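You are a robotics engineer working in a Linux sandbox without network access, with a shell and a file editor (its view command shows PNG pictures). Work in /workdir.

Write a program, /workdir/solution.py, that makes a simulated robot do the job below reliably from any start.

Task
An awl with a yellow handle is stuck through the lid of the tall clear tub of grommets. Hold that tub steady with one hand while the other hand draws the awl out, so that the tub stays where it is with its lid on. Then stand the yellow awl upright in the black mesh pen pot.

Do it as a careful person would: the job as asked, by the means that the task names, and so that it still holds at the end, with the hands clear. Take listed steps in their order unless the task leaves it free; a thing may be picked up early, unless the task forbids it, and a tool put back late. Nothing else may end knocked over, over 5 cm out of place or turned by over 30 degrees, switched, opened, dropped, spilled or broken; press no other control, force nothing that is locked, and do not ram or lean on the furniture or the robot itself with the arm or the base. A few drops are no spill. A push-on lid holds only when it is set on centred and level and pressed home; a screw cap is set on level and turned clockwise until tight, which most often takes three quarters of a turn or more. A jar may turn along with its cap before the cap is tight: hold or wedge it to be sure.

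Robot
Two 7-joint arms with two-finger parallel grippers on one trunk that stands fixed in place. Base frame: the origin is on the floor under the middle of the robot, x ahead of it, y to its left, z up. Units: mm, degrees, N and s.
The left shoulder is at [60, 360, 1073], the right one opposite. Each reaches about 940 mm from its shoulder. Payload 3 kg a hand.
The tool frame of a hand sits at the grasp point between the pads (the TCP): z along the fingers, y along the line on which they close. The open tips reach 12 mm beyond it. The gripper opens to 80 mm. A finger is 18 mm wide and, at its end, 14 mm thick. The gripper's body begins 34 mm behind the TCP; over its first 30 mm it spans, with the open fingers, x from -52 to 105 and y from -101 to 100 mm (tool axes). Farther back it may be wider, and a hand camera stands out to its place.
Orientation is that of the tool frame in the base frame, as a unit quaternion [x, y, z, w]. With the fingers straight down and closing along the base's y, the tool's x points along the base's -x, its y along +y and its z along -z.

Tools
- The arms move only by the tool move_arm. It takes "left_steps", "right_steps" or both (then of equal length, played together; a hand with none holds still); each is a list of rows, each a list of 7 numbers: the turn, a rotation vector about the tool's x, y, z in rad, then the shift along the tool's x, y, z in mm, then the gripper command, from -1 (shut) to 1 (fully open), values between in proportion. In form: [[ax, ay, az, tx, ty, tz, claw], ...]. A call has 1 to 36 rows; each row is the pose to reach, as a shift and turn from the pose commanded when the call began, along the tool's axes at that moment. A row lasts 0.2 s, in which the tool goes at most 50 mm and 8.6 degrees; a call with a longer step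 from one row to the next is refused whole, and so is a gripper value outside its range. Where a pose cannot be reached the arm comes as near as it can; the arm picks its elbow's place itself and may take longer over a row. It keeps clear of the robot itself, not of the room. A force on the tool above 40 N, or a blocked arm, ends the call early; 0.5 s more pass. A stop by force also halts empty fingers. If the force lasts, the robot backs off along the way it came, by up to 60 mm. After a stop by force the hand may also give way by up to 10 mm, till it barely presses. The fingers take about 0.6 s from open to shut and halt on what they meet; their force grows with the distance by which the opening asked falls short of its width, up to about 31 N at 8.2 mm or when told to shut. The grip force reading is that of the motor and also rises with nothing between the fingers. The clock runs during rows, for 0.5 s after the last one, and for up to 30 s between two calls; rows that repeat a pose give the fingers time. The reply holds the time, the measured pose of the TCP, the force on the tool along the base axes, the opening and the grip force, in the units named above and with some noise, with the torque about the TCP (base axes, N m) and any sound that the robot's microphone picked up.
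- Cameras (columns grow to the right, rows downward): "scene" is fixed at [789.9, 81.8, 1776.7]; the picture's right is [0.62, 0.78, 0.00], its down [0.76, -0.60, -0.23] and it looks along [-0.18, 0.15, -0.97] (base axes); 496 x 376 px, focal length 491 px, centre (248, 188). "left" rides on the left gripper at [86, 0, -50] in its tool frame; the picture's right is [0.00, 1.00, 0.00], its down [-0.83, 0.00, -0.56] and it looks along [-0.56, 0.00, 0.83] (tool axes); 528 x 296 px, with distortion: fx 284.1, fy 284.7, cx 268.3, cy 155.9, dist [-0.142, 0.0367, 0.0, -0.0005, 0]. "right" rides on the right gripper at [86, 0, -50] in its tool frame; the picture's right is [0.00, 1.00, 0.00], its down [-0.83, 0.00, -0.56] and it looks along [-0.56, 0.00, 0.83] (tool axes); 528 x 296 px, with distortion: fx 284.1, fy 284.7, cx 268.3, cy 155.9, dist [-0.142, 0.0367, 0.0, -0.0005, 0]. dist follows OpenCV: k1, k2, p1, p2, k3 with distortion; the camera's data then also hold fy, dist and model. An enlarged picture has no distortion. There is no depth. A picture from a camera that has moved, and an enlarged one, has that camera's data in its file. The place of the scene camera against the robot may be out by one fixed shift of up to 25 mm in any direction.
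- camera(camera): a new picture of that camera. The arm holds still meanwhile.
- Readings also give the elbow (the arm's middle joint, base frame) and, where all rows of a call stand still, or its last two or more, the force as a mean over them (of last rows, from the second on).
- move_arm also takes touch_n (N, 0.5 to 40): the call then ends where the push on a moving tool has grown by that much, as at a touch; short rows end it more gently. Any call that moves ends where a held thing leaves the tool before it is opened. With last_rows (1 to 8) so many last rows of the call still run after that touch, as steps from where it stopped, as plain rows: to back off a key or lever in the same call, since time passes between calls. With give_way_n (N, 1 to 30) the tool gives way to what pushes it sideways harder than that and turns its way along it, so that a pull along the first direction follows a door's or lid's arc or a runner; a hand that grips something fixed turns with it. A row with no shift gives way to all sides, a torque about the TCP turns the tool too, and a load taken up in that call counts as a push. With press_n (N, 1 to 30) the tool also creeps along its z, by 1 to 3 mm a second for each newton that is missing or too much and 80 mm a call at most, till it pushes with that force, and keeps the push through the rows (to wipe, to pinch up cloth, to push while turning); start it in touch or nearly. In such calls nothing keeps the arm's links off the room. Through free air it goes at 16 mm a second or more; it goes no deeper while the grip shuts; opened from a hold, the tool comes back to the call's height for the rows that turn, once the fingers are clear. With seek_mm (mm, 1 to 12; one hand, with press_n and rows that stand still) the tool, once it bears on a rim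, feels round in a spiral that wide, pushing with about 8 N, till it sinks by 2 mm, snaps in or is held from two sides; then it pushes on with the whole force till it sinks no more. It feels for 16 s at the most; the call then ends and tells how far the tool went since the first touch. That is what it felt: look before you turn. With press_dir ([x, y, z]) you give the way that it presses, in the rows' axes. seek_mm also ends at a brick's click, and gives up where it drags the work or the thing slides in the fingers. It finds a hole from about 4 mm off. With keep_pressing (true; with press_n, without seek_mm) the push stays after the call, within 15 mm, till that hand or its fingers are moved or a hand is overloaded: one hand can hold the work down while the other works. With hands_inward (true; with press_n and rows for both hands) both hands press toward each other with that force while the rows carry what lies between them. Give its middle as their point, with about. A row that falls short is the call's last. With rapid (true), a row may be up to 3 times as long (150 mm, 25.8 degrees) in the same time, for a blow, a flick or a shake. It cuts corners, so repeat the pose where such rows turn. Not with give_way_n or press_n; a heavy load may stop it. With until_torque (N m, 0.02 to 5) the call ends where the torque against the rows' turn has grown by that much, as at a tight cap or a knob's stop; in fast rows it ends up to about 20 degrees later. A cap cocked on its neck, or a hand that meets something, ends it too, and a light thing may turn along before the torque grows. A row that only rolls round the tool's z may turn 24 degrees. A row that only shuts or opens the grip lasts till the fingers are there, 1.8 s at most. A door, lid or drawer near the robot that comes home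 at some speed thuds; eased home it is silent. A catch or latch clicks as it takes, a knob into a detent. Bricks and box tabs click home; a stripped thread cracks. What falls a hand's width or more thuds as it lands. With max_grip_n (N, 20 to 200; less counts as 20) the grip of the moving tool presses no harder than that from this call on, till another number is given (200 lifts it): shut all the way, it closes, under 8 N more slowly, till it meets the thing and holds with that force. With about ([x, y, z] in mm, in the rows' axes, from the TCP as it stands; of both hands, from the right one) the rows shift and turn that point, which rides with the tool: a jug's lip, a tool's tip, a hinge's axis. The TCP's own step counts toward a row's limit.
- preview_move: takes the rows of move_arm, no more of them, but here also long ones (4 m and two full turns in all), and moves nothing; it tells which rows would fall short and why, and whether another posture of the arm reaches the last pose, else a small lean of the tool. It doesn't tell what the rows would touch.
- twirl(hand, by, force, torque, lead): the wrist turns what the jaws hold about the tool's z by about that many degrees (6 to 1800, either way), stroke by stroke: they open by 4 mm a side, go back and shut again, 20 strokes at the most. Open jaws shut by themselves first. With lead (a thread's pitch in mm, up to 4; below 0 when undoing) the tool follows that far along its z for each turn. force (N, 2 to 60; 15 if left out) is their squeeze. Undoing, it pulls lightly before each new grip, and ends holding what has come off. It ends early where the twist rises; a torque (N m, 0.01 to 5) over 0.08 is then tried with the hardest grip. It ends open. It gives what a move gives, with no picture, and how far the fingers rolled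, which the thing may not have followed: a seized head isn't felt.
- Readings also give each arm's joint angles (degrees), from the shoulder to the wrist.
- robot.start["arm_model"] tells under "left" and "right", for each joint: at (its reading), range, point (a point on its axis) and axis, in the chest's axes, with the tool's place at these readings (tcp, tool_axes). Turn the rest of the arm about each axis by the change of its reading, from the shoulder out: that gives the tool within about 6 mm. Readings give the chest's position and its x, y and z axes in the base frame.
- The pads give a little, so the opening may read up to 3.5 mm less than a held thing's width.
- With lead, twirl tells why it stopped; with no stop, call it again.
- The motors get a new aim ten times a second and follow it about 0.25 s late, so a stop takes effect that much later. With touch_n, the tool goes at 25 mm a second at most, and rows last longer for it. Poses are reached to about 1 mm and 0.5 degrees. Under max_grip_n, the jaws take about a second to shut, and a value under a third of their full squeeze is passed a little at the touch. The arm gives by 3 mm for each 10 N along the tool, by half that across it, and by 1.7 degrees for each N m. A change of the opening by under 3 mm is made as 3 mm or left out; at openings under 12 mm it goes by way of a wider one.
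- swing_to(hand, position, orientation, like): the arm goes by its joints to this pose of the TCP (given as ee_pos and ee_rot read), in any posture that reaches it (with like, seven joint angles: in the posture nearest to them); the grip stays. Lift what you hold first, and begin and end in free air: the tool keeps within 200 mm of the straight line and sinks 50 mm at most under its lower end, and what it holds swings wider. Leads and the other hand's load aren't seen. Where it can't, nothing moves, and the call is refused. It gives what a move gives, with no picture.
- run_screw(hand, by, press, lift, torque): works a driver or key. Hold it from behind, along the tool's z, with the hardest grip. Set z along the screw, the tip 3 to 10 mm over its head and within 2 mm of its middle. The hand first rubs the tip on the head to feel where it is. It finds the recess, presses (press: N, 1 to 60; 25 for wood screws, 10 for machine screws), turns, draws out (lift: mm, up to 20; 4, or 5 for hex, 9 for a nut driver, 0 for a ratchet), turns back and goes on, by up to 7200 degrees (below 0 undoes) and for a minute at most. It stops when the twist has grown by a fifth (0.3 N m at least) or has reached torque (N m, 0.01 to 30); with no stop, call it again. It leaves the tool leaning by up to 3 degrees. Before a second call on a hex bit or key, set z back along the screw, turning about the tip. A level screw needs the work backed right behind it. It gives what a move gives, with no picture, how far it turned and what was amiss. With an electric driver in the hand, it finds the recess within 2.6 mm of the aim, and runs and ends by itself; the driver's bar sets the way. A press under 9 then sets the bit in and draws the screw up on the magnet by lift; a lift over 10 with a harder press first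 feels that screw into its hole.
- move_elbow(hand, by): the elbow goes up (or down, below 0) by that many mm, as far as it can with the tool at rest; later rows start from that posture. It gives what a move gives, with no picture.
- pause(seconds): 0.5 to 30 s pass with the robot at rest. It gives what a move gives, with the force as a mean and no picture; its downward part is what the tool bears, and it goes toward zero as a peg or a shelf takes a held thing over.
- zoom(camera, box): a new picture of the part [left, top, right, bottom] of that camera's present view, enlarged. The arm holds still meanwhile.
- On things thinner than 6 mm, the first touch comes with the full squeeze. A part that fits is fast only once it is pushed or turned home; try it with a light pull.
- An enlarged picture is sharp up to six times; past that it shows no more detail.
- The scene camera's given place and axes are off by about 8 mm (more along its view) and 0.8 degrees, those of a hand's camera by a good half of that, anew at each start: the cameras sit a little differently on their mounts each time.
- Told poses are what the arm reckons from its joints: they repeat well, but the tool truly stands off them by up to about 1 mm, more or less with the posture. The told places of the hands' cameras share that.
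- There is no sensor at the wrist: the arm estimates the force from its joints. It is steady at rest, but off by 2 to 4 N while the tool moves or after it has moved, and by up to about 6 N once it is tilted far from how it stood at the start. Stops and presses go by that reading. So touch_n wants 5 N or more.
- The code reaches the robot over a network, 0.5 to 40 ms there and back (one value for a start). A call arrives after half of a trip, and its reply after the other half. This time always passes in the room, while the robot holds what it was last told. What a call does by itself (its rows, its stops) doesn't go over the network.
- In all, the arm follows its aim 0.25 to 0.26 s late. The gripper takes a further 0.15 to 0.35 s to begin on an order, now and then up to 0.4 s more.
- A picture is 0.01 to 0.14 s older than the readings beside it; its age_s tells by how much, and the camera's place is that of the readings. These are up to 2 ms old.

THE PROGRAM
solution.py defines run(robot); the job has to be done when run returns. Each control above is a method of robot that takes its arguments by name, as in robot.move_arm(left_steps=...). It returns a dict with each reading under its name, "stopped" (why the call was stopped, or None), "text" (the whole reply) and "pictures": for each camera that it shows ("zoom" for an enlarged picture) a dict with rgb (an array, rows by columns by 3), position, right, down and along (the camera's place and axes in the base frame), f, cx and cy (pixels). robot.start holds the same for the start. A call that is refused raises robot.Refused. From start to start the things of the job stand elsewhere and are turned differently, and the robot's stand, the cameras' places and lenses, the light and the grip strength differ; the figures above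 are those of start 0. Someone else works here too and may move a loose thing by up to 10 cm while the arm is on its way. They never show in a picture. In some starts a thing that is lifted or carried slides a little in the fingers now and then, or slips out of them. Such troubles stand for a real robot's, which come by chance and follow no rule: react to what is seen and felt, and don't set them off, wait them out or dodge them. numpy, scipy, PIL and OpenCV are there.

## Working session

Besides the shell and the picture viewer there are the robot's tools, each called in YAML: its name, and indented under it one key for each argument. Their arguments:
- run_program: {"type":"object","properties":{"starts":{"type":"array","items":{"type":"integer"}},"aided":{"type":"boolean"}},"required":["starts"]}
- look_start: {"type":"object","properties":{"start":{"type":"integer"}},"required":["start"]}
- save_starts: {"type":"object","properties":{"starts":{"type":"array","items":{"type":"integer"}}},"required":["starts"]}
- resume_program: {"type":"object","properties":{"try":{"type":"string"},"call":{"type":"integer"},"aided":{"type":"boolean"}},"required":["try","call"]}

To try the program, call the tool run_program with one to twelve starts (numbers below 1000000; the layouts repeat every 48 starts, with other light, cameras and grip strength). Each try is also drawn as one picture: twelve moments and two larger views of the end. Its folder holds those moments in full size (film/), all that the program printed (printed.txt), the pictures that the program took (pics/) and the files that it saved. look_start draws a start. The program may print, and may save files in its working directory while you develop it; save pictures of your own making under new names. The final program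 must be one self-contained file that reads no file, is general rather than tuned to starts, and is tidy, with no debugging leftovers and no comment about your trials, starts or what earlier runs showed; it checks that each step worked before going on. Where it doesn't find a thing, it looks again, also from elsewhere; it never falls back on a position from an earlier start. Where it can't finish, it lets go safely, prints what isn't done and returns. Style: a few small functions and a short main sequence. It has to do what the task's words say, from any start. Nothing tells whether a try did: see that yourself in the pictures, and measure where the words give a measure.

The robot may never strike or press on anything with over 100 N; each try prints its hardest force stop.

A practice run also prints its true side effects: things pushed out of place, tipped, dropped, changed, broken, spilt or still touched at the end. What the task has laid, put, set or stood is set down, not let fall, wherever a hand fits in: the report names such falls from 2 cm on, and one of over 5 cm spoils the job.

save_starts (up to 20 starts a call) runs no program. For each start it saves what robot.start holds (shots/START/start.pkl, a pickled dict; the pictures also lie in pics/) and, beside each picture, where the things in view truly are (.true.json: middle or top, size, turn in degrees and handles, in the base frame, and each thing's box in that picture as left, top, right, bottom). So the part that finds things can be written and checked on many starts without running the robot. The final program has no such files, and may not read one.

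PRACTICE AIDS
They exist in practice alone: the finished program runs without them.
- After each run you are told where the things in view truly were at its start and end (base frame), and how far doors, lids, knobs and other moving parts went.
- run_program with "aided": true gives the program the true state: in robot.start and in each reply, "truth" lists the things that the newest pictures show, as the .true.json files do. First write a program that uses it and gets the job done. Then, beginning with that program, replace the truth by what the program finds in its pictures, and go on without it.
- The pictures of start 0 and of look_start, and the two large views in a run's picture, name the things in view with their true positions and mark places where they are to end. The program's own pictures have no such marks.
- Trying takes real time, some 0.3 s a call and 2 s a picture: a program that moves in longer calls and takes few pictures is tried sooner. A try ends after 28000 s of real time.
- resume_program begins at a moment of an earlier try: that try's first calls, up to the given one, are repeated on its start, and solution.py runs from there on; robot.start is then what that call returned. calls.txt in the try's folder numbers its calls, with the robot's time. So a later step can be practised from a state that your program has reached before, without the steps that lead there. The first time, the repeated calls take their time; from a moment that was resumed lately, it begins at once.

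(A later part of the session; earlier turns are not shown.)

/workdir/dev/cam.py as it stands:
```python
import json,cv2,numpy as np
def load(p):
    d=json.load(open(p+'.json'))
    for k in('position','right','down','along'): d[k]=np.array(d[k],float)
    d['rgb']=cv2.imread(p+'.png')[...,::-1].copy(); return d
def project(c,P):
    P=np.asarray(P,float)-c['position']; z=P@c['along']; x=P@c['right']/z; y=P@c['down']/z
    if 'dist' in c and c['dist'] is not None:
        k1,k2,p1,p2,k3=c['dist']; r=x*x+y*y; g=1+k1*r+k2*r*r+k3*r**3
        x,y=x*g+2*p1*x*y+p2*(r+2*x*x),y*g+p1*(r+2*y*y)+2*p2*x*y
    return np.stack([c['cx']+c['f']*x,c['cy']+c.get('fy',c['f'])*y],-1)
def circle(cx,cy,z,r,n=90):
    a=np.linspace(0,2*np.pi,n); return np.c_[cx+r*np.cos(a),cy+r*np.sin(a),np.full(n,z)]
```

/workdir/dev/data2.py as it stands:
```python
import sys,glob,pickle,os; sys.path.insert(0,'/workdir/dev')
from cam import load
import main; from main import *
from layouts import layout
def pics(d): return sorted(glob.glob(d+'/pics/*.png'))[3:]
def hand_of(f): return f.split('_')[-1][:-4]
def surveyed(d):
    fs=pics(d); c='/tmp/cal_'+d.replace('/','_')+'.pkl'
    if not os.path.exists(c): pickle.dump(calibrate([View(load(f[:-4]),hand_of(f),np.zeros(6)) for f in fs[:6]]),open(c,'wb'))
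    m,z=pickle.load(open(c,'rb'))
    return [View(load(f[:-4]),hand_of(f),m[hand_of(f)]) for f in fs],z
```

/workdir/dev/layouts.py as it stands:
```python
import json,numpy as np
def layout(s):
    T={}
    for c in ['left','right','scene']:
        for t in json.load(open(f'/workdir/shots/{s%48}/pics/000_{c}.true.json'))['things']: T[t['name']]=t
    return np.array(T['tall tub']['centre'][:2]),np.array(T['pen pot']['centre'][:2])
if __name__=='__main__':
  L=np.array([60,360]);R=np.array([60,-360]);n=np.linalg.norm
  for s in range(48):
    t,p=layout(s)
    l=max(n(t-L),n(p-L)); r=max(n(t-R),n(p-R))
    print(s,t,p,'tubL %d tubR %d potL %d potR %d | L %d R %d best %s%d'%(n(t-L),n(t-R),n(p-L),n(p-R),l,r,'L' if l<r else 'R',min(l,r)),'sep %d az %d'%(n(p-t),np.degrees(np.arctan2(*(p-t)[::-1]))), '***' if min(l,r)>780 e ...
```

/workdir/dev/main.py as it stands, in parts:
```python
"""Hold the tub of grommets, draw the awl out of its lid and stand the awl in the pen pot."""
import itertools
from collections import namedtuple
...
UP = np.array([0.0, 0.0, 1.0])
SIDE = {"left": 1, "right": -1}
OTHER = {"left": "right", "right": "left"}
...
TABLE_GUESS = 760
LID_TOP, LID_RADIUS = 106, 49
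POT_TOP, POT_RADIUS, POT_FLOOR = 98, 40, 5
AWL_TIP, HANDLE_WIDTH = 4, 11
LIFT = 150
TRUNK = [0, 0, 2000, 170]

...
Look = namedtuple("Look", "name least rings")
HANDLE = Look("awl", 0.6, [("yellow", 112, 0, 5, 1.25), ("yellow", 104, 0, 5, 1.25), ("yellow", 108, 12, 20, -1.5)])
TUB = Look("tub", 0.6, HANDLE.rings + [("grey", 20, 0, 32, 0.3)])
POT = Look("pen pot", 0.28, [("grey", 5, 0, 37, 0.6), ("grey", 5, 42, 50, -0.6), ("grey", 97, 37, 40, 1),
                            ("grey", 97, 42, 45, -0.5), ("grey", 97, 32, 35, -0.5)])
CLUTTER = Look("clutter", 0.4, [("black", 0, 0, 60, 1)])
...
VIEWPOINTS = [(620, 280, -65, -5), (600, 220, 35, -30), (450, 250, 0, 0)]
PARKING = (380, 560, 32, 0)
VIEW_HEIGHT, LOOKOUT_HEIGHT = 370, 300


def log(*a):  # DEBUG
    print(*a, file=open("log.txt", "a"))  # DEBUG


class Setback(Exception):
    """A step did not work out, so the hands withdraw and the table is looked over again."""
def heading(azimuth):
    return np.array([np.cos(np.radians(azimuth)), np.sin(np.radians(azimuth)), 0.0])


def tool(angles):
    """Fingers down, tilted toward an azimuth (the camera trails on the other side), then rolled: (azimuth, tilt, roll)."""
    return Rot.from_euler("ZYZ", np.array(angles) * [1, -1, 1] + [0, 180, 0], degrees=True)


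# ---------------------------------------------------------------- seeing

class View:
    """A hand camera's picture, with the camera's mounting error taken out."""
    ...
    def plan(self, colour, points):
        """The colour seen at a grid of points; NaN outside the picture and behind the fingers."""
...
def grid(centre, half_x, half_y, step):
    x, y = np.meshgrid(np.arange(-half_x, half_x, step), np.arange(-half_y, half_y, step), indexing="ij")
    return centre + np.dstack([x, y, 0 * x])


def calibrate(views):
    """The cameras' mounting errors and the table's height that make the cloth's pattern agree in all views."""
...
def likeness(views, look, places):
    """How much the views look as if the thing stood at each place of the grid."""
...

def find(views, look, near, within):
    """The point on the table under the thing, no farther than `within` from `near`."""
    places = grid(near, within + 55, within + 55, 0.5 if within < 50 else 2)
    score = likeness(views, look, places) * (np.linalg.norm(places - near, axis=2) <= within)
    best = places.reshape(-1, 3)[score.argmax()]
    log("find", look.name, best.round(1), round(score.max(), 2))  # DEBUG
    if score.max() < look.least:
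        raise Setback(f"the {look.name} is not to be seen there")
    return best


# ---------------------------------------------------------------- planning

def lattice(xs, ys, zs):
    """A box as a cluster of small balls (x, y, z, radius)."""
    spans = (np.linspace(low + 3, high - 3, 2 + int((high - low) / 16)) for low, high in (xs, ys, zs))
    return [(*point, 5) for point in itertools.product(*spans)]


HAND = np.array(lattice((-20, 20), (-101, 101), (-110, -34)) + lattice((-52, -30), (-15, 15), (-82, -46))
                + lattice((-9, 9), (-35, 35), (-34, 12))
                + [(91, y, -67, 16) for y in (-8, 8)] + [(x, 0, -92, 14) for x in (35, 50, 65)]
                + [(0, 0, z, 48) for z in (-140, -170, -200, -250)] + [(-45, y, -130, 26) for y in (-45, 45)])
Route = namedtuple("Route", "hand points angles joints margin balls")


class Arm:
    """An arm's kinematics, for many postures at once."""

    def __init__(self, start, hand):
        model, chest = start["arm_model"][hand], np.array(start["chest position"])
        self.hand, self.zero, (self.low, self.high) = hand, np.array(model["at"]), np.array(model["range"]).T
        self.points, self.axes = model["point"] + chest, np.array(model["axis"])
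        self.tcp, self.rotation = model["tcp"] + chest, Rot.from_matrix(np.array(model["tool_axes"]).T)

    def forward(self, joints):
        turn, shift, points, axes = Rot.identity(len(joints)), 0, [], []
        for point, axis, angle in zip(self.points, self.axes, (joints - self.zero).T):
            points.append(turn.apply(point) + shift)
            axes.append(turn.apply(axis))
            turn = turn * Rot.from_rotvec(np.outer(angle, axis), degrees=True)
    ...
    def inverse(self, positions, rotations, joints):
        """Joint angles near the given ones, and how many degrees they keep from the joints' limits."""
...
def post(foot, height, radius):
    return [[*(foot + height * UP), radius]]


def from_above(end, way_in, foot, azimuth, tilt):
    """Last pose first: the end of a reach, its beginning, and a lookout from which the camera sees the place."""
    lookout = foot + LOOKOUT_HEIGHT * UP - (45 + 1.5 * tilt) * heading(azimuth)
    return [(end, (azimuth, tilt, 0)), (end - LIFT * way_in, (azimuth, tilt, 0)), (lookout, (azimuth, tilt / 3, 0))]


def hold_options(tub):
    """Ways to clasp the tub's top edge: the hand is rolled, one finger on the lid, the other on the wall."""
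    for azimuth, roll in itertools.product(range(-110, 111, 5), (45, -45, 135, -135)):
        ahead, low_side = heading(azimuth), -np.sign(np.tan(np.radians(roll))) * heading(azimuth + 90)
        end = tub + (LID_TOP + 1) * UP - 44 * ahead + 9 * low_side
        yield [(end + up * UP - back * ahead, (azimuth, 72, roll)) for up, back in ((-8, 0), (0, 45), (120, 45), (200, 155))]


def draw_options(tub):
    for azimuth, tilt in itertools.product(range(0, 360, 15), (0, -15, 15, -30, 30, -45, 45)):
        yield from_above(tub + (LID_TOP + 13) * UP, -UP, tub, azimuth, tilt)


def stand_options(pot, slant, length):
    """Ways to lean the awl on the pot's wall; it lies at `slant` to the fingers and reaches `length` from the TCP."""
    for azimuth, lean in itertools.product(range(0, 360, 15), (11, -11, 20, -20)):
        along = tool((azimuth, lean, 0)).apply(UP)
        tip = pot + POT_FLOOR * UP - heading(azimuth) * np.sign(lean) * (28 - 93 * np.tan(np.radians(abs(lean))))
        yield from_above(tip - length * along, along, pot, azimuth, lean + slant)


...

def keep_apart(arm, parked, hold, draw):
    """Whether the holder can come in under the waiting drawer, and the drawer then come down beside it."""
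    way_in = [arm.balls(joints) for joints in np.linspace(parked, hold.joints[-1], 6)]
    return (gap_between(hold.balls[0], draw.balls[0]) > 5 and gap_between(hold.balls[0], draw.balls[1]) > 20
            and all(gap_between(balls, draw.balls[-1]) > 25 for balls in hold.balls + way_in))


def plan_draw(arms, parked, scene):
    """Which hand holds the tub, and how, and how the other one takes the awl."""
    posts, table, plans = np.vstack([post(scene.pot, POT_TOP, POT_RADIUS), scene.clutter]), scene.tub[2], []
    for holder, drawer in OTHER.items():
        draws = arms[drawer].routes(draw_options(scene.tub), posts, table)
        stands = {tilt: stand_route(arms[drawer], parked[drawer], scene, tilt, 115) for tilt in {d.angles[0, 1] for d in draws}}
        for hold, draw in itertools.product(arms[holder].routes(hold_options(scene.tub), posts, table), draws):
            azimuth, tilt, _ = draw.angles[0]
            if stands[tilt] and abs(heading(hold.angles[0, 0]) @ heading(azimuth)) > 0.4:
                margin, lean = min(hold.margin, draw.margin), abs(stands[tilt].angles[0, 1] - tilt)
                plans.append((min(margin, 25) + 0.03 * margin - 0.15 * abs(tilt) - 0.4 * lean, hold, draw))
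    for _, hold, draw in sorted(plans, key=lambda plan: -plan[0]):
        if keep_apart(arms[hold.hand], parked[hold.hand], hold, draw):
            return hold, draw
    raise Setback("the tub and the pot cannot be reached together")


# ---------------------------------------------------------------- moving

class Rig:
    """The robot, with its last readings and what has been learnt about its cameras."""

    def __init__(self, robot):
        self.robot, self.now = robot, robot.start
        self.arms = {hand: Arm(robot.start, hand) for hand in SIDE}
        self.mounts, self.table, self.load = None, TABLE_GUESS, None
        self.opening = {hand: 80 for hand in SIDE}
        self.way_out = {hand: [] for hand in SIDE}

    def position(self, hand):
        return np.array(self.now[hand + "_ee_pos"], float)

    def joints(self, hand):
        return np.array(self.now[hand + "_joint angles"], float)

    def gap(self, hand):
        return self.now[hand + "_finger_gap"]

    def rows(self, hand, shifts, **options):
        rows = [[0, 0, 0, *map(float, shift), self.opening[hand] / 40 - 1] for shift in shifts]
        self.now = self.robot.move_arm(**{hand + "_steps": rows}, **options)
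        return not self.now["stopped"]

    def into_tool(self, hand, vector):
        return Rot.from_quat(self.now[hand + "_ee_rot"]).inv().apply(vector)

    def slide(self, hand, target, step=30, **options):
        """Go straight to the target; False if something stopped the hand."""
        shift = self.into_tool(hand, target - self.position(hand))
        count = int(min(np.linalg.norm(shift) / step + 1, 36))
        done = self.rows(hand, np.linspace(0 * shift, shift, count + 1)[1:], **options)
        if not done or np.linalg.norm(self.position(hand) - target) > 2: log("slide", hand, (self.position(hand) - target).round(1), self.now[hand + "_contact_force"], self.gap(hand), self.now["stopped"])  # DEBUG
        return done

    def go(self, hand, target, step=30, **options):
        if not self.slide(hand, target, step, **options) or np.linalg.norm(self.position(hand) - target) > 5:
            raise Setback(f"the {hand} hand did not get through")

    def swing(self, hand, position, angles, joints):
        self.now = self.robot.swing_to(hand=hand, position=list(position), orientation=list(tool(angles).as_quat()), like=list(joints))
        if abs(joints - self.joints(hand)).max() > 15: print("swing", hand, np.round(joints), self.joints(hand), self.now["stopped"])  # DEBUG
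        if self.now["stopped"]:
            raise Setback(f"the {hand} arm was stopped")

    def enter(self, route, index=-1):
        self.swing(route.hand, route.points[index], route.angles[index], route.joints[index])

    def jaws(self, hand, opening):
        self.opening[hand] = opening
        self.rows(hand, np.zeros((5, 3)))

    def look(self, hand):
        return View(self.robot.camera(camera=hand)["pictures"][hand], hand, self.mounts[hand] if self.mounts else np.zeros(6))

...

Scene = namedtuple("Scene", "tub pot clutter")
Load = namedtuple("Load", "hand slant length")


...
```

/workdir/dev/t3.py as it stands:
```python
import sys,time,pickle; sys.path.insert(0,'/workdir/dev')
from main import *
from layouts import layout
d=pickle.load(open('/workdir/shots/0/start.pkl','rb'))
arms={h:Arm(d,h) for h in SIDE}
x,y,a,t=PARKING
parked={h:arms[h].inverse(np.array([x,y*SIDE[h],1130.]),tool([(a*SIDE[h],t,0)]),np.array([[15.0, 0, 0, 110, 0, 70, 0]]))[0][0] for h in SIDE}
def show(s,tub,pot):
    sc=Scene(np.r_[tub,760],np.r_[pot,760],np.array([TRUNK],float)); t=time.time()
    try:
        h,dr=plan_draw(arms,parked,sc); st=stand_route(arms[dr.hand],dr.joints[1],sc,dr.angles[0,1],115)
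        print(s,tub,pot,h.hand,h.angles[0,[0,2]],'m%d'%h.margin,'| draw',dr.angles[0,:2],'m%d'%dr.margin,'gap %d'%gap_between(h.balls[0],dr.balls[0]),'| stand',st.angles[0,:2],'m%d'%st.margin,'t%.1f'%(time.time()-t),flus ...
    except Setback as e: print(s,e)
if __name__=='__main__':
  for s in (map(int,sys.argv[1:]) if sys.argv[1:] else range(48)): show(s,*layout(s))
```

```bash
cd /workdir && cp dev/main.py dev/main_v3.py && python3 - <<'EOF'
s=open('dev/main.py').read()
def sub(a,b):
    global s
    assert s.count(a)==1,(s.count(a),a)
    s=s.replace(a,b)
def between(a,b,new):
    global s
    i=s.index(a); j=s.index(b,i) if b else len(s)
    s=s[:i]+new+s[j:]
between('HANDLE = Look','TUB = Look','''HANDLE = Look("awl", 0.5, [("yellow", height, 0, 4, 0.625) for height in (117, 105, 92, 80)] + [("yellow", 110, 12, 20, -1.5)])
''')
sub('AWL_TIP, HANDLE_WIDTH = 4, 11','AWL_LENGTH, AWL_TIP = 111, 4\nHANDLE_LENGTH, HANDLE_WIDTH = 40, 11')
sub('VIEW_HEIGHT, LOOKOUT_HEIGHT = 370, 300','VIEW_HEIGHT, LOOKOUT_HEIGHT = 370, 300\nROUNDS = 7')
between('def find(','# ------','''def find(views, look, near, within):
    """The point on the table under the thing, no farther than `within` from `near`; None if it is not there."""
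    places = grid(near, within + 55, within + 55, 0.5 if within < 50 else 2)
    score = likeness(views, look, places) * (np.linalg.norm(places - near, axis=2) <= within)
    log("find", look.name, within, places.reshape(-1, 3)[score.argmax()].round(1), round(score.max(), 2))  # DEBUG
    return places.reshape(-1, 3)[score.argmax()] if score.max() > look.least else None


def locate(views, look, near, within):
    place = find(views, look, near, within)
    if place is None:
        raise Setback(f"the {look.name} is not to be seen where it was looked for")
    return place


def gained(views, earlier, colour, points):
    """How much more of the colour the views show at these points than the earlier ones did."""
    now, then = (np.ma.masked_invalid([view.plan(colour, points) for view in group]).mean(0) for group in (views, earlier))
    return (now - then).filled(0)


def find_fallen(views, earlier, middle):
    """The end of the handle and the needle's azimuth, if the awl has come to lie on the table."""
    places = grid(middle + HANDLE_WIDTH / 2 * UP, 400, 700, 2)
    blob = cv2.GaussianBlur(gained(views, earlier, "yellow", places), (0, 0), 4)
    centres, fits = grid(places.reshape(-1, 3)[blob.argmax()], 10, 10, 1).reshape(-1, 1, 3), []
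    for azimuth in range(0, 360, 2):
        ends, along = centres - HANDLE_LENGTH / 2 * heading(azimuth), np.outer(np.arange(1, 100, 2), heading(azimuth))
        handle = gained(views, earlier, "yellow", ends + along[:HANDLE_LENGTH // 2]).mean(1)
        needle = gained(views, earlier, "pattern", ends + along[HANDLE_LENGTH // 2:] - 2 * UP).mean(1)
        best = (handle + 0.3 * needle).argmax()
        fits.append((handle[best] + 0.3 * needle[best], azimuth, ends[best, 0]))
    score, azimuth, end = max(fits)
    log("fallen", end, azimuth, round(score, 2), round(blob.max(), 2), "middle", (end + 55.5 * heading(azimuth)).round())  # DEBUG
    if score < 0.2:
        raise Setback("the awl is not to be seen")
    return end, azimuth


''')
between('def stand_options','def keep_apart','''def pick_options(end, azimuth):
    """Ways to take the lying awl by the end of its handle, with the fingers slanting toward the needle."""
    for tilt in (-45, -30, -15):
        grasp = end + 7 * heading(azimuth) + 10 * UP
        yield [(grasp + height * UP, (azimuth + 180, tilt, 0)) for height in (0, 130, LOOKOUT_HEIGHT - 50)]


def stand_options(pot, load):
    """Ways to set the tip on the pot's floor so that the handle leans just a little against the rim."""
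    for azimuth, lean in itertools.product(range(0, 360, 15), (LEAN, -LEAN)):
        tilt, along = lean + load.slant, tool((azimuth, lean, 0)).apply(UP)
        at_rim = pot + POT_TOP * UP - np.sign(lean) * (POT_RADIUS - 11) * heading(azimuth)
        tip = at_rim - (POT_TOP - POT_FLOOR) * along / along[2]
        yield from_above(tip - tool((azimuth, tilt, 0)).apply(load.tip), along, pot, azimuth, tilt)


def obstacles(scene, *things):
    sizes = {"tub": (LID_TOP, LID_RADIUS), "pot": (POT_TOP, POT_RADIUS)}
    return np.vstack([scene.clutter] + [post(getattr(scene, thing), *sizes[thing]) for thing in things])


def stand_route(arm, joints, scene, load):
    """A roomy way to the pot with the hand fairly upright and no wide swing from these joint angles."""
    routes = arm.routes(stand_options(scene.pot, load), obstacles(scene, "tub"), scene.pot[2])
    return max(routes, key=lambda r: min(r.margin, 20) - 0.3 * abs(r.angles[0, 1]) - 0.03 * abs(r.joints[-1] - joints).max(), default=None)


def load_of(hand, position, angles, tip, lying=False):
    """How the awl sits in a hand that takes it in this pose: its slant to the fingers and its tip in tool axes."""
    return Load(hand, -90 - angles[1] if lying else angles[1], tool(angles).inv().apply(tip - position))


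''')
between('def plan_draw','# ------','''def plan_draw(arms, parked, scene):
    """Which hand holds the tub, and how, and how the other one takes the awl."""
    posts, table, plans = obstacles(scene, "pot"), scene.tub[2], []
    for holder, drawer in OTHER.items():
        draws = arms[drawer].routes(draw_options(scene.tub), posts, table)
        loads = {d.angles[0, 1]: load_of(drawer, d.points[0], d.angles[0], scene.tub + AWL_TIP * UP) for d in draws}
        stands = {tilt: stand_route(arms[drawer], parked[drawer], scene, load) for tilt, load in loads.items()}
        for hold, draw in itertools.product(arms[holder].routes(hold_options(scene.tub), posts, table), draws):
            azimuth, tilt, _ = draw.angles[0]
            if stands[tilt] and abs(heading(hold.angles[0, 0]) @ heading(azimuth)) > 0.4:
                margin = min(hold.margin, draw.margin)
                plans.append((min(margin, 25) + 0.03 * margin - 0.4 * abs(tilt), hold, draw))
    for _, hold, draw in sorted(plans, key=lambda plan: -plan[0]):
        if keep_apart(arms[hold.hand], parked[hold.hand], hold, draw):
            return hold, draw
    raise Setback("the tub and the pot cannot be reached together")


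def plan_pick(arms, parked, scene, end, azimuth):
    """How to take up the lying awl with a hand that can also stand it in the pot."""
    plans, tip = [], end + AWL_LENGTH * heading(azimuth)
    for hand, arm in arms.items():
        for pick in arm.routes(pick_options(end, azimuth), obstacles(scene, "tub", "pot"), scene.pot[2]):
            if stand_route(arm, parked[hand], scene, load_of(hand, pick.points[0], pick.angles[0], tip, lying=True)):
                plans.append((min(pick.margin, 20) + 0.03 * pick.margin + 0.3 * abs(pick.angles[0, 1]), pick))
    if not plans:
        raise Setback("the awl lies where it cannot be taken up")
    return max(plans, key=lambda plan: plan[0])[1]


''')
sub('LIFT = 150','LIFT = 150\nLEAN = 11')
sub('Route = namedtuple(','Scene = namedtuple("Scene", "tub pot clutter")\nLoad = namedtuple("Load", "hand slant tip")\nRoute = namedtuple(')
between('class Rig:','    def position(','''class Rig:
    """The robot, with its last readings and what it has learnt and done so far."""

    def __init__(self, robot):
        self.robot, self.now = robot, robot.start
        self.arms = {hand: Arm(robot.start, hand) for hand in SIDE}
        self.mounts, self.table, self.first_views = {hand: np.zeros(6) for hand in SIDE}, TABLE_GUESS, None
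        self.opening = {hand: 80 for hand in SIDE}
        self.reaches = []
        self.load, self.drawn_from = None, None

''')
between('    def look(',None,'''    def touch(self, hand, target, what):
        """Feel the way to a surface that should lie a little short of the target."""
        if self.slide(hand, target, 1.5, touch_n=5):
            raise Setback(f"the {hand} hand did not meet {what}")

    def look(self, hand):
        return View(self.robot.camera(camera=hand)["pictures"][hand], hand, self.mounts[hand])

    def visit(self, hand, x, y, azimuth, tilt):
        position, angles = np.array([x, y * SIDE[hand], self.table + VIEW_HEIGHT]), (azimuth * SIDE[hand], tilt, 0)
        joints, _ = self.arms[hand].inverse(position, tool([angles]), np.array([[15.0, 0, 0, 110, 0, 70, 0]]))
        self.swing(hand, position, angles, joints[0])

    def reach(self, hand, opening):
        """Note that the hand goes down among the things; the list returned takes the points of its way back."""
        self.reaches.append((hand, opening, []))
        return self.reaches[-1][2]

    def back_out(self):
        """The hand that went in last lets go of all but a carried awl and leaves the way it came."""
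        hand, opening, way_back = self.reaches.pop()
        if not self.carries(hand):
            self.jaws(hand, opening)
        for point in reversed(way_back):
            self.slide(hand, point, 10)
        return hand

    def withdraw(self):
        hands = [self.back_out() for _ in list(self.reaches)]
        for hand in dict.fromkeys(hands[::-1] + list(SIDE)):
            if not self.carries(hand):
                self.visit(hand, *PARKING)

    def carries(self, hand):
        return self.load is not None and self.load.hand == hand and abs(self.gap(hand) - HANDLE_WIDTH) < 4

    def check_load(self):
        if not self.carries(self.load.hand):
            raise Setback("the awl is not in the fingers")


# ---------------------------------------------------------------- the job

def trace(rig, hand, tag):  # DEBUG
    if "truth" in rig.robot.start:  # DEBUG
        T = {t["name"]: t for t in rig.robot.camera(camera=hand)["truth"]}  # DEBUG
        a = T.get("grommet awl")  # DEBUG
        log("trace", tag, "t", rig.now["t"], "gap", rig.gap(hand), "F", rig.now[hand + "_contact_force"], a and (rig.into_tool(hand, a["centre"] - rig.position(hand)).round(1), a["centre"], a["tilt"]), [T[k]["centre"] for k in ("tall tub", "pen pot") if k in T])  # DEBUG


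def survey(rig, shift):
    """Look over the table with both hands, from viewpoints shifted forward by so much."""
    views = []
    for (x, *rest), hand in itertools.product(VIEWPOINTS, SIDE):
        rig.visit(hand, x + shift, *rest)
        views.append(rig.look(hand))
    if rig.first_views is None:
        rig.mounts, rig.table = calibrate(views)
        views = rig.first_views = [View(view.picture, view.hand, rig.mounts[view.hand]) for view in views]
    return views


def make_out(views, middle, tub):
    pot, places = locate(views, POT, middle, 620), grid(middle, 400, 900, 15)
    places = places[likeness(views, CLUTTER, places) > CLUTTER.least]
    places = places[(places[:, 0] > min(tub[0], pot[0])) & (cdist(places, [tub, pot]).min(1) > 130)]
    return Scene(tub, pot, np.vstack([TRUNK] + [post(place, 170, 20) for place in places]))


def tub_shift(rig, scene, hand):
    return locate([rig.look(hand)], HANDLE, scene.tub, 12) - scene.tub


def hold_tub(rig, scene, hold, draw):
    """Clasp the tub's edge and press it down, guided by the camera of the hand that waits above."""
    hand = hold.hand
    rig.jaws(hand, 50)
    rig.enter(draw)
    rig.enter(hold)
    way_back = rig.reach(hand, 50)
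    for point, step in ((hold.points[2], 30), (hold.points[1], 8)):
        way_back.append(rig.position(hand))
        rig.go(hand, point + tub_shift(rig, scene, draw.hand), step, touch_n=10 if step < 10 else 40)
    end = hold.points[0] + tub_shift(rig, scene, draw.hand)
    trace(rig, draw.hand, "before hold")  # DEBUG
    way_back += [rig.position(hand), end + 12 * UP]
    rig.go(hand, end + 8 * UP, 5, touch_n=10)
    rig.touch(hand, end - 8 * UP, "the lid")
    for rig.opening[hand] in (50, 40):
        rig.rows(hand, np.zeros((8, 3)), press_n=16, press_dir=list(rig.into_tool(hand, -UP)), keep_pressing=True)
    log("hold", (rig.position(hand) - end).round(1), rig.now[hand + "_contact_force"], rig.gap(hand), rig.now[hand + "_gripper_force"])  # DEBUG
    if rig.now[hand + "_contact_force"][2] < 10 or abs(rig.position(hand) - end).max() > 6:
        raise Setback("the tub is not held")


def take_awl(rig, route, shift, tip, lying=False):
    """Come down until the fingertips rest beside the handle, grip it and lift it straight up."""
    hand, (end, above) = route.hand, route.points[:2] + shift
    rig.jaws(hand, 28)
    rig.enter(route, 1)
    rig.reach(hand, 28).append(above)
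    rig.go(hand, above)
    rig.go(hand, end + 20 * UP, 8, touch_n=10)
    rig.touch(hand, end - 8 * UP, "the table" if lying else "the lid")
    rig.jaws(hand, 0)
    rig.load = load_of(hand, rig.position(hand), route.angles[0], tip + shift, lying)
    log("take", (rig.position(hand) - end).round(1), rig.load)  # DEBUG
    trace(rig, hand, "pinched")  # DEBUG
    rig.check_load()
    rig.go(hand, above, 8)
    rig.reaches.pop()
    trace(rig, hand, "lifted")  # DEBUG


def draw_awl(rig, scene):
    rig.withdraw()
    hold, draw = plan_draw(rig.arms, {hand: rig.joints(hand) for hand in SIDE}, scene)
    log("plan", hold.hand, hold.angles[0], int(hold.margin), draw.angles[0], int(draw.margin))  # DEBUG
    hold_tub(rig, scene, hold, draw)
    shift = tub_shift(rig, scene, draw.hand)
    trace(rig, draw.hand, "held")  # DEBUG
    rig.drawn_from = scene.tub + shift
    take_awl(rig, draw, shift, scene.tub + AWL_TIP * UP)
    rig.withdraw()


def pick_up_awl(rig, scene, end, azimuth):
    rig.withdraw()
    pick = plan_pick(rig.arms, {hand: rig.joints(hand) for hand in SIDE}, scene, end, azimuth)
    log("pick", pick.hand, pick.angles[0], int(pick.margin))  # DEBUG
    rig.enter(pick)
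    take_awl(rig, pick, np.zeros(3), end + AWL_LENGTH * heading(azimuth), lying=True)
    rig.go(pick.hand, pick.points[2], 15)


def come_over_pot(rig, scene):
    """Bring the awl to a lookout over the pot, and follow the pot if it stands elsewhere by now."""
    hand = rig.load.hand
    for _ in range(3):
        rig.check_load()
        route = stand_route(rig.arms[hand], rig.joints(hand), scene, rig.load)
        if route is None:
            raise Setback("the pot is out of reach")
        log("stand", route.angles[0], int(route.margin))  # DEBUG
        rig.enter(route)
        view = rig.look(hand)
        pot = locate([view], POT, scene.pot, 130)
        if np.linalg.norm(pot - scene.pot) < 10:
            return route, scene.pot, view
        scene = scene._replace(pot=pot)
    raise Setback("the pot does not stay in one place")


def stand_awl(rig, scene):
    route, pot, view = come_over_pot(rig, scene)
    hand = route.hand
    trace(rig, hand, "lookout")  # DEBUG
    rig.enter(route, 1)
    end, entry = route.points[:2] + locate([view, rig.look(hand)], POT, pot, 12) - pot
    trace(rig, hand, "entry")  # DEBUG
    way_back = rig.reach(hand, 26)
    way_back.append(entry)
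    rig.go(hand, entry)
    rig.go(hand, end + 0.12 * (entry - end), 8, touch_n=8)
    rig.touch(hand, end - 0.06 * (entry - end), "the floor of the pot")
    log("down", (rig.position(hand) - end).round(1))  # DEBUG
    trace(rig, hand, "down")  # DEBUG
    rig.check_load()
    rig.load = None
    rig.jaws(hand, 16)
    way_back.append(rig.position(hand) + 40 * UP)
    rig.back_out()
    trace(rig, hand, "stood")  # DEBUG


def work_round(rig, number):
    """Look over the table and do what is still to be done; True once the awl is seen to stand in the pot."""
    if number:
        rig.withdraw()
    views, middle = survey(rig, 30 * (number % 3)), np.array([600.0, 0, rig.table])
    if rig.drawn_from is None:
        scene = make_out(views, middle, locate(views, TUB, middle, 620))
        draw_awl(rig, scene)
    else:
        scene = make_out(views, middle, rig.drawn_from)
        if any(map(rig.carries, SIDE)):
            rig.withdraw()
        elif find(views, HANDLE, scene.pot, POT_RADIUS) is not None:
            return True
        elif (tub := find(views, TUB, scene.tub, 120)) is not None:
            draw_awl(rig, scene._replace(tub=tub))
        else:
            pick_up_awl(rig, scene, *find_fallen(views, rig.first_views, middle))
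    stand_awl(rig, scene)
    return False


def give_up(rig):
    """Lower an awl that is still in the fingers until it touches, let go, and take both hands away."""
    rig.withdraw()
    for hand in filter(rig.carries, SIDE):
        rig.visit(hand, *VIEWPOINTS[0])
        rig.reach(hand, 28).append(rig.position(hand))
        rig.slide(hand, rig.position(hand) - VIEW_HEIGHT * UP, 11, touch_n=6)
        rig.load = None
        rig.withdraw()


def run(robot):
    rig = Rig(robot)
    for number in range(ROUNDS):
        try:
            if work_round(rig, number):
                print("Done: the awl stands in the pen pot.")
                return
        except (Setback, robot.Refused) as setback:
            print(f"Looking again, because {setback}.")
            log("SETBACK", rig.now["t"], setback, rig.now["stopped"])  # DEBUG
    with contextlib.suppress(Setback, robot.Refused):
        give_up(rig)
    print("Not done: the awl", "is not drawn out and" if rig.drawn_from is None else "", "is not seen to stand in the pen pot.")
''')
sub('import itertools','import contextlib\nimport itertools')
open('dev/main.py','w').write(s)
t=open('dev/t3.py').read()
t=t.replace("sc,dr.angles[0,1],115)","sc,load_of(dr.hand,dr.points[0],dr.angles[0],sc.tub+4*UP))")
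open('dev/t3.py','w').write(t)
EOF
cat > dev/t7.py <<'EOF'
import sys,time; sys.path.insert(0,'/workdir/dev')
from data2 import *
import main; main.log=print
for d,c in(('017_start10',(568,-84)),('021_start14',(721,295)),('021_start21',(360,-219)),('021_start10',None),('021_start11',None)):
    V,z=surveyed('runs/'+d); t=time.time(); print(d,c)
    try: find_fallen(V[-6:],V[:6],np.array([600,0,z]))
    except Setback as e: print(e)
    find(V[-6:],HANDLE,np.r_[layout(int(d[9:]))[1],z],40); find(V[-6:],TUB,np.r_[layout(int(d[9:]))[0],z],120); print(time.time()-t)
EOF
python3 dev/t7.py; cat dev/t2.py
```

```text
017_start10 (568, -84)
fallen [516.43704799 -72.84176618 765.96384978] 348 0.55 0.25 middle [571. -84. 766.]
find awl 40 [ 648.  -133.   760.5] 0.1
find tub 120 [ 535.  -361.   760.5] 0.39
3.375044584274292
021_start14 (721, 295)
fallen [684.61738787 255.13710349 766.58708196] 48 0.85 0.37 middle [722. 296. 767.]
find awl 40 [553.5   6.  761.1] 0.22
find tub 120 [ 493.  -236.   761.1] 0.41
3.3238365650177
021_start21 (360, -219)
fallen [ 413.22523392 -233.51274712  766.34636318] 164 0.75 0.32 middle [ 360. -218.  766.]
find awl 40 [516.5 -89.5 760.8] 0.2
find tub 120 [ 559.  -318.   760.8] 0.41
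3.4079017639160156
021_start10 None
fallen [ 676.30201007 -121.98781654  766.01442045] 88 0.15 0.09 middle [678. -67. 766.]
the awl is not to be seen
find awl 40 [ 652.5 -127.   760.5] 0.51
find tub 120 [ 533.  -361.   760.5] 0.39
3.9821791648864746
021_start11 None
fallen [ 811.59838528 -205.96096192  766.61074441] 122 0.22 0.12 middle [ 782. -159.  767.]
find awl 40 [698.5 -83.5 761.1] 0.91
find tub 120 [ 563.  -275.   761.1] 0.43
3.1920554637908936
import sys,time; sys.path.insert(0,'/workdir/dev')
from data import *
np.set_printoptions(precision=2,suppress=True,linewidth=200)
def feats(rgb):
    r,g,b=cv2.split(rgb.astype(np.float32))
    yellow=np.clip((g-b)/(g+b+20),0,1)*np.clip((r-g)/(0.15*g+1),0,1)
    warm=r-b
    grey=np.clip(1-warm/(0.7*np.percentile(warm,80)),0,1)
    return {'yellow':yellow,'grey':grey}
TUB=[('yellow',112,0,5,1),('yellow',100,0,5,1),('yellow',85,0,5,.5),('yellow',100,12,20,-1.5),('grey',20,0,32,.3)]
POT=[('grey',5,0,37,.6),('grey',5,42,50,-.6),('grey',97,37,40,1),('grey',97,42,45,-.5),('grey',97,32,35,-.5)]
def score(views,model,xs,ys,z):
    step=xs[1]-xs[0]; tot=0;n=0
    for v in views:
        F=feats(v.pic['rgb']); s=0; seen=True
        for f,h,r0,r1,w in model:
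            m=v.sample(F[f],grid(xs,ys,z+h)); ok=np.isfinite(m)
            k=np.arange(-(r1//step)-1,r1//step+2)*step; d=np.hypot(k[:,None],k)
            K=np.clip((r1-d)/step+.5,0,1)*(np.clip((d-r0)/step+.5,0,1) if r0 else 1); K/=K.sum()
            c=cv2.filter2D(ok.astype(np.float32),-1,K); seen=seen&(c>.75)
            s=s+w*cv2.filter2D(np.nan_to_num(m),-1,K)/np.maximum(c,.1)
        tot=tot+np.where(seen,s,0); n=n+seen
    return tot/(n+.5),n
if __name__=='__main__':
  for s in range(24):
    V,z=survey(s); out=''
    for M,c in zip((TUB,POT),layout(s)):
        xs,ys=np.arange(280,1000,2.),np.arange(-560,640,2.)
        t=time.time(); S,n=score(V,M,xs,ys,z); i,j=np.unravel_index(S.argmax(),S.shape); best=S[i,j]; p=np.array([xs[i],ys[j]])
        S[np.hypot(xs[:,None]-p[0],ys-p[1])<40]=0
        xs,ys=p[0]+np.arange(-60,60,.5),p[1]+np.arange(-60,60,.5)
        S2,_=score(V,M,xs,ys,z); S2[np.hypot(xs[:,None]-p[0],ys-p[1])>8]=0; a,b=np.unravel_index(S2.argmax(),S2.shape)
        out+=' | err %s best %.2f next %.2f n %d'%(np.array([xs[a],ys[b]])-c,best,S.max(),n[i,j])
    print(s,out,'%.1f'%(time.time()-t))
```

```bash
cd /workdir && sed -i 's/if score < 0.2:/if score < 0.35:/' dev/main.py && cat > dev/t8.py <<'EOF'
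import sys,time; sys.path.insert(0,'/workdir/dev')
from data2 import *
ds=[d for p in sys.argv[1:] for d in sorted(glob.glob('runs/'+p))]
R={}
for d in ds:
    s=int(d.split('start')[1]); V,z=surveyed(d); V=V[:6]; o=d[5:]
    for look,c in zip((TUB,POT),layout(s)):
        pl=grid(np.array([600,0,z]),675,675,2); sc=likeness(V,look,pl); dist=np.linalg.norm(pl[...,:2]-c,axis=2)
        e=pl.reshape(-1,3)[(sc*(dist<30)).argmax()][:2]-c; f=sc*(dist>30)
        o+=' | %s %.2f false %.2f %s'%(e,(sc*(dist<30)).max(),f.max(),pl.reshape(-1,3)[f.argmax()][:2]); R.setdefault(look.name,[]).append(((sc*(dist<30)).max(),f.max()))
    print(o)
for k,v in R.items(): v=np.array(v); print(k,v[:,0].min(),v[:,1].max(),(v[:,0]-v[:,1]).min())
EOF
(OMP_NUM_THREADS=1 python3 dev/t8.py '012_*' > /tmp/a.txt &  OMP_NUM_THREADS=1 python3 dev/t8.py '013_*' 021_start33; wait; cat /tmp/a.txt); cp dev/main.py solution.py
```

```text
013_start12 | [-3. -2.] 1.06 false 0.48 [ 913. -381.] | [0. 1.] 0.39 false 0.22 [ 699. -205.]
013_start13 | [-3.  0.] 1.05 false 0.46 [725.   9.] | [-2.  1.] 0.47 false 0.24 [693.  25.]
013_start14 | [-1.  2.] 1.35 false 0.44 [ 485. -335.] | [1. 3.] 0.47 false 0.25 [ 605. -205.]
013_start15 | [-3.  1.] 1.32 false 0.42 [597. -55.] | [-2.  0.] 0.53 false 0.23 [ 547. -189.]
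013_start16 | [-3.  1.] 1.30 false 0.47 [ 823. -381.] | [-1.  0.] 0.48 false 0.25 [ 605. -233.]
013_start17 | [-3.  2.] 1.13 false 0.43 [ 485. -335.] | [-2.  0.] 0.33 false 0.23 [607.   1.]
013_start18 | [-3.  1.] 1.02 false 0.40 [671.  33.] | [-2.  0.] 0.61 false 0.25 [643.   9.]
013_start19 | [-2.  3.] 1.02 false 0.37 [ 867. -379.] | [1. 3.] 0.32 false 0.24 [809. 149.]
013_start20 | [-3. -1.] 1.21 false 0.45 [ 437. -219.] | [-2. -1.] 0.57 false 0.28 [ 645. -199.]
013_start21 | [-1.  2.] 1.30 false 0.47 [ 439. -217.] | [ 0. -1.] 0.51 false 0.23 [ 651. -267.]
013_start22 | [-1.  3.] 1.00 false 0.45 [731. 153.] | [0. 2.] 0.47 false 0.25 [715. 673.]
013_start23 | [-1.  0.] 1.25 false 0.44 [ 439. -257.] | [1. 0.] 0.49 false 0.25 [ 649. -285.]
021_start33 | [-4. -1.] 0.77 false 0.45 [ 599. -321.] | [-2. -2.] 0.33 false 0.20 [ 787. -155.]
tub 0.769288698832194 0.4802217483520508 0.3149461428324381
pen pot 0.32248030106226605 0.2842355285372053 0.07796816031138104
012_start0 | [-3.  1.] 0.93 false 0.49 [ 565. -323.] | [ 0. -3.] 0.48 false 0.24 [643.  27.]
012_start1 | [-3.  1.] 1.00 false 0.45 [ 439. -255.] | [-1. -1.] 0.46 false 0.27 [ 689. -201.]
012_start10 | [-1.  1.] 1.33 false 0.42 [ 413. -283.] | [0. 0.] 0.48 false 0.25 [ 605. -255.]
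012_start11 | [-3. -1.] 1.24 false 0.51 [ 595. -357.] | [-2.  1.] 0.55 false 0.21 [ 603. -209.]
012_start2 | [-5.  3.] 0.83 false 0.43 [ 439. -257.] | [0. 0.] 0.53 false 0.22 [709. 673.]
012_start3 | [-2.  1.] 1.18 false 0.46 [ 869. -383.] | [3. 0.] 0.51 false 0.26 [501. -95.]
012_start4 | [-1.  2.] 1.08 false 0.41 [ 485. -333.] | [ 0. -1.] 0.49 false 0.29 [985. 327.]
012_start5 | [-1.  2.] 1.06 false 0.40 [ 919. -363.] | [ 0. -1.] 0.53 false 0.26 [593. -35.]
012_start6 | [-1.  0.] 1.32 false 0.46 [ 567. -325.] | [ 1. -1.] 0.49 false 0.23 [ 649. -271.]
012_start7 | [-2. -1.] 1.20 false 0.47 [407. 463.] | [-2. -3.] 0.50 false 0.25 [ 665. -209.]
012_start8 | [-3.  1.] 1.05 false 0.42 [ 477. -217.] | [ 0. -2.] 0.41 false 0.28 [ 703. -107.]
012_start9 | [-1.  1.] 1.14 false 0.46 [ 477. -219.] | [-1. -1.] 0.54 false 0.25 [715. 673.]
tub 0.8310383160909017 0.5084444046020508 0.396574338277181
pen pot 0.4117457389831543 0.2896312475204468 0.13225219032981178
```

run_program:
  starts: [3,8,14,21,24,25,26,27,28,29,30,31]
  aided: true

```text
start 3: the program ran to its end; ended at 150 s after 73 calls; force stops 0; side effects: none; picture: runs/026_start3/film.png
truly, at the start (base frame, mm): tall tub middle [497.0, -100.0, 812.0], turned -90.0 degrees; grommet awl middle [496.0, -100.0, 819.0], turned -70.0 degrees; pen pot middle [652.0, 155.0, 809.0], turned 120.0 degrees; tall tub lid middle [497.0, -100.0, 863.0], turned -90.0 degrees
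truly, at the end (base frame, mm): tall tub middle [496.0, -99.0, 812.0], turned -89.0 degrees; grommet awl middle [663.0, 134.0, 818.0], turned -28.0 degrees; pen pot middle [652.0, 153.0, 809.0], turned 123.0 degrees; tall tub lid middle [496.0, -99.0, 863.0], turned -86.0 degrees
Done: the awl stands in the pen pot.

start 8: the program ran to its end; ended at 139 s after 73 calls; force stops 0; side effects: none; picture: runs/026_start8/film.png
truly, at the start (base frame, mm): tall tub middle [700.0, -110.0, 812.0], turned -90.0 degrees; grommet awl middle [699.0, -110.0, 819.0], turned -70.0 degrees; pen pot middle [629.0, 297.0, 809.0], turned 1.0 degrees; tall tub lid middle [700.0, -110.0, 863.0], turned -90.0 degrees
truly, at the end (base frame, mm): tall tub middle [703.0, -112.0, 812.0], turned -84.0 degrees; grommet awl middle [612.0, 280.0, 819.0], turned -56.0 degrees; pen pot middle [629.0, 297.0, 809.0], turned 1.0 degrees; tall tub lid middle [703.0, -112.0, 863.0], turned -83.0 degrees
Done: the awl stands in the pen pot.

start 14: the program ran to its end; ended at 313 s after 158 calls; force stops 0; side effects: none; picture: runs/026_start14/film.png
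truly, at the start (base frame, mm): tall tub middle [600.0, -215.0, 812.0], turned -90.0 degrees; grommet awl middle [599.0, -215.0, 819.0], turned -70.0 degrees; pen pot middle [522.0, 6.0, 809.0], turned 71.0 degrees; tall tub lid middle [600.0, -215.0, 863.0], turned -90.0 degrees
truly, at the end (base frame, mm): tall tub middle [600.0, -219.0, 812.0], turned -93.0 degrees; grommet awl middle [477.0, -109.0, 765.0], turned -77.0 degrees; pen pot middle [501.0, 8.0, 809.0], turned 73.0 degrees
Looking again, because the right hand did not get through.
Looking again, because the right hand did not get through.
Looking again, because the right hand did not meet the floor of the pot.
swing right [ 12.   3.  -3. 106.  -4.  74. -54.] [26.3 37.1  0.4 74.4  6.4 95.2 13. ] stopped (right hand): the held thing left the tool; the commanded pose is now the measured one
Looking again, because the right arm was stopped.
Looking again, because the awl lies where it cannot be taken up.
Looking again, because the awl lies where it cannot be taken up.
Looking again, because the awl lies where it cannot be taken up.
Not done: the awl  is not seen to stand in the pen pot.

start 21: the program ran to its end; ended at 280 s after 152 calls; force stops 0; side effects: none; picture: runs/026_start21/film.png
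truly, at the start (base frame, mm): tall tub middle [650.0, -261.0, 812.0], turned -90.0 degrees; grommet awl middle [649.0, -261.0, 819.0], turned -70.0 degrees; pen pot middle [539.0, -96.0, 809.0], turned -135.0 degrees; tall tub lid middle [650.0, -261.0, 863.0], turned -90.0 degrees
truly, at the end (base frame, mm): tall tub middle [649.0, -264.0, 812.0], turned -92.0 degrees; grommet awl middle [513.0, 45.0, 765.0], turned 174.0 degrees; pen pot middle [539.0, -96.0, 809.0], turned -135.0 degrees
Looking again, because the right hand did not get through.
Looking again, because the awl lies where it cannot be taken up.
Looking again, because the awl lies where it cannot be taken up.
Looking again, because the awl lies where it cannot be taken up.
Looking again, because the awl lies where it cannot be taken up.
Looking again, because the awl lies where it cannot be taken up.
Looking again, because the awl lies where it cannot be taken up.
Not done: the awl  is not seen to stand in the pen pot.

start 24: the program ran to its end; ended at 155 s after 73 calls; force stops 0; side effects: none; picture: runs/026_start24/film.png
truly, at the start (base frame, mm): tall tub middle [600.0, -92.0, 812.0], turned -90.0 degrees; grommet awl middle [599.0, -92.0, 819.0], turned -70.0 degrees; pen pot middle [479.0, 222.0, 809.0], turned 124.0 degrees; tall tub lid middle [600.0, -92.0, 863.0], turned -90.0 degrees
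truly, at the end (base frame, mm): tall tub middle [600.0, -95.0, 812.0], turned -92.0 degrees; grommet awl middle [491.0, 201.0, 819.0], turned -74.0 degrees; pen pot middle [479.0, 222.0, 809.0], turned 124.0 degrees; tall tub lid middle [600.0, -95.0, 863.0], turned -93.0 degrees
Done: the awl stands in the pen pot.

start 25: the program ran to its end; ended at 144 s after 73 calls; force stops 0; side effects: none; picture: runs/026_start25/film.png
truly, at the start (base frame, mm): tall tub middle [561.0, -100.0, 812.0], turned -90.0 degrees; grommet awl middle [560.0, -100.0, 819.0], turned -70.0 degrees; pen pot middle [573.0, 92.0, 809.0], turned 150.0 degrees; tall tub lid middle [561.0, -100.0, 863.0], turned -90.0 degrees
truly, at the end (base frame, mm): tall tub middle [564.0, -93.0, 812.0], turned -97.0 degrees; grommet awl middle [573.0, 72.0, 818.0], turned -61.0 degrees; pen pot middle [573.0, 92.0, 809.0], turned 150.0 degrees; tall tub lid middle [564.0, -93.0, 863.0], turned -97.0 degrees
Done: the awl stands in the pen pot.

start 26: the program ran to its end; ended at 143 s after 73 calls; force stops 0; side effects: none; picture: runs/026_start26/film.png
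truly, at the start (base frame, mm): tall tub middle [650.0, -76.0, 812.0], turned -90.0 degrees; grommet awl middle [649.0, -76.0, 819.0], turned -70.0 degrees; pen pot middle [659.0, 405.0, 809.0], turned -43.0 degrees; tall tub lid middle [650.0, -76.0, 863.0], turned -90.0 degrees
truly, at the end (base frame, mm): tall tub middle [650.0, -75.0, 812.0], turned -91.0 degrees; grommet awl middle [668.0, 387.0, 818.0], turned -27.0 degrees; pen pot middle [659.0, 405.0, 809.0], turned -43.0 degrees; tall tub lid middle [650.0, -75.0, 863.0], turned -92.0 degrees
Done: the awl stands in the pen pot.

start 27: the program ran to its end; ended at 141 s after 73 calls; force stops 0; side effects: none; picture: runs/026_start27/film.png
truly, at the start (base frame, mm): tall tub middle [609.0, -150.0, 812.0], turned -90.0 degrees; grommet awl middle [608.0, -150.0, 819.0], turned -70.0 degrees; pen pot middle [796.0, 135.0, 809.0], turned 98.0 degrees; tall tub lid middle [609.0, -150.0, 863.0], turned -90.0 degrees
truly, at the end (base frame, mm): tall tub middle [612.0, -144.0, 812.0], turned -97.0 degrees; grommet awl middle [790.0, 113.0, 819.0], turned -75.0 degrees; pen pot middle [796.0, 135.0, 809.0], turned 99.0 degrees; tall tub lid middle [612.0, -144.0, 863.0], turned -98.0 degrees
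Done: the awl stands in the pen pot.

start 28: the program ran to its end; ended at 144 s after 73 calls; force stops 0; side effects: none; picture: runs/026_start28/film.png
truly, at the start (base frame, mm): tall tub middle [650.0, 22.0, 812.0], turned -90.0 degrees; grommet awl middle [649.0, 22.0, 819.0], turned -70.0 degrees; pen pot middle [508.0, 255.0, 809.0], turned -98.0 degrees; tall tub lid middle [650.0, 22.0, 863.0], turned -90.0 degrees
truly, at the end (base frame, mm): tall tub middle [654.0, 27.0, 812.0], turned -96.0 degrees; grommet awl middle [508.0, 235.0, 818.0], turned -61.0 degrees; pen pot middle [508.0, 255.0, 809.0], turned -98.0 degrees; tall tub lid middle [654.0, 27.0, 863.0], turned -98.0 degrees
Done: the awl stands in the pen pot.

start 29: the program ran to its end; ended at 137 s after 73 calls; force stops 0; side effects: none; picture: runs/026_start29/film.png
truly, at the start (base frame, mm): tall tub middle [700.0, -43.0, 812.0], turned -90.0 degrees; grommet awl middle [699.0, -43.0, 819.0], turned -70.0 degrees; pen pot middle [563.0, 98.0, 809.0], turned 5.0 degrees; tall tub lid middle [700.0, -43.0, 863.0], turned -90.0 degrees
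truly, at the end (base frame, mm): tall tub middle [705.0, -39.0, 812.0], turned -95.0 degrees; grommet awl middle [558.0, 78.0, 818.0], turned -122.0 degrees; pen pot middle [563.0, 98.0, 809.0], turned 5.0 degrees; tall tub lid middle [705.0, -39.0, 863.0], turned -98.0 degrees
Done: the awl stands in the pen pot.

start 30: the program ran to its end; ended at 154 s after 73 calls; force stops 0; side effects: none; picture: runs/026_start30/film.png
truly, at the start (base frame, mm): tall tub middle [650.0, -55.0, 812.0], turned -90.0 degrees; grommet awl middle [649.0, -55.0, 819.0], turned -70.0 degrees; pen pot middle [588.0, 412.0, 809.0], turned -88.0 degrees; tall tub lid middle [650.0, -55.0, 863.0], turned -90.0 degrees
truly, at the end (base frame, mm): tall tub middle [654.0, -53.0, 812.0], turned -93.0 degrees; grommet awl middle [589.0, 392.0, 818.0], turned -61.0 degrees; pen pot middle [588.0, 412.0, 809.0], turned -88.0 degrees; tall tub lid middle [654.0, -53.0, 863.0], turned -97.0 degrees
Done: the awl stands in the pen pot.

start 31: the program ran to its end; ended at 150 s after 73 calls; force stops 0; side effects: none; picture: runs/026_start31/film.png
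truly, at the start (base frame, mm): tall tub middle [648.0, -150.0, 812.0], turned -90.0 degrees; grommet awl middle [647.0, -150.0, 819.0], turned -70.0 degrees; pen pot middle [556.0, 235.0, 809.0], turned 87.0 degrees; tall tub lid middle [648.0, -150.0, 863.0], turned -90.0 degrees
truly, at the end (base frame, mm): tall tub middle [646.0, -152.0, 812.0], turned -91.0 degrees; grommet awl middle [549.0, 211.0, 819.0], turned -55.0 degrees; pen pot middle [556.0, 234.0, 809.0], turned 87.0 degrees; tall tub lid middle [646.0, -152.0, 863.0], turned -91.0 degrees
Done: the awl stands in the pen pot.
```

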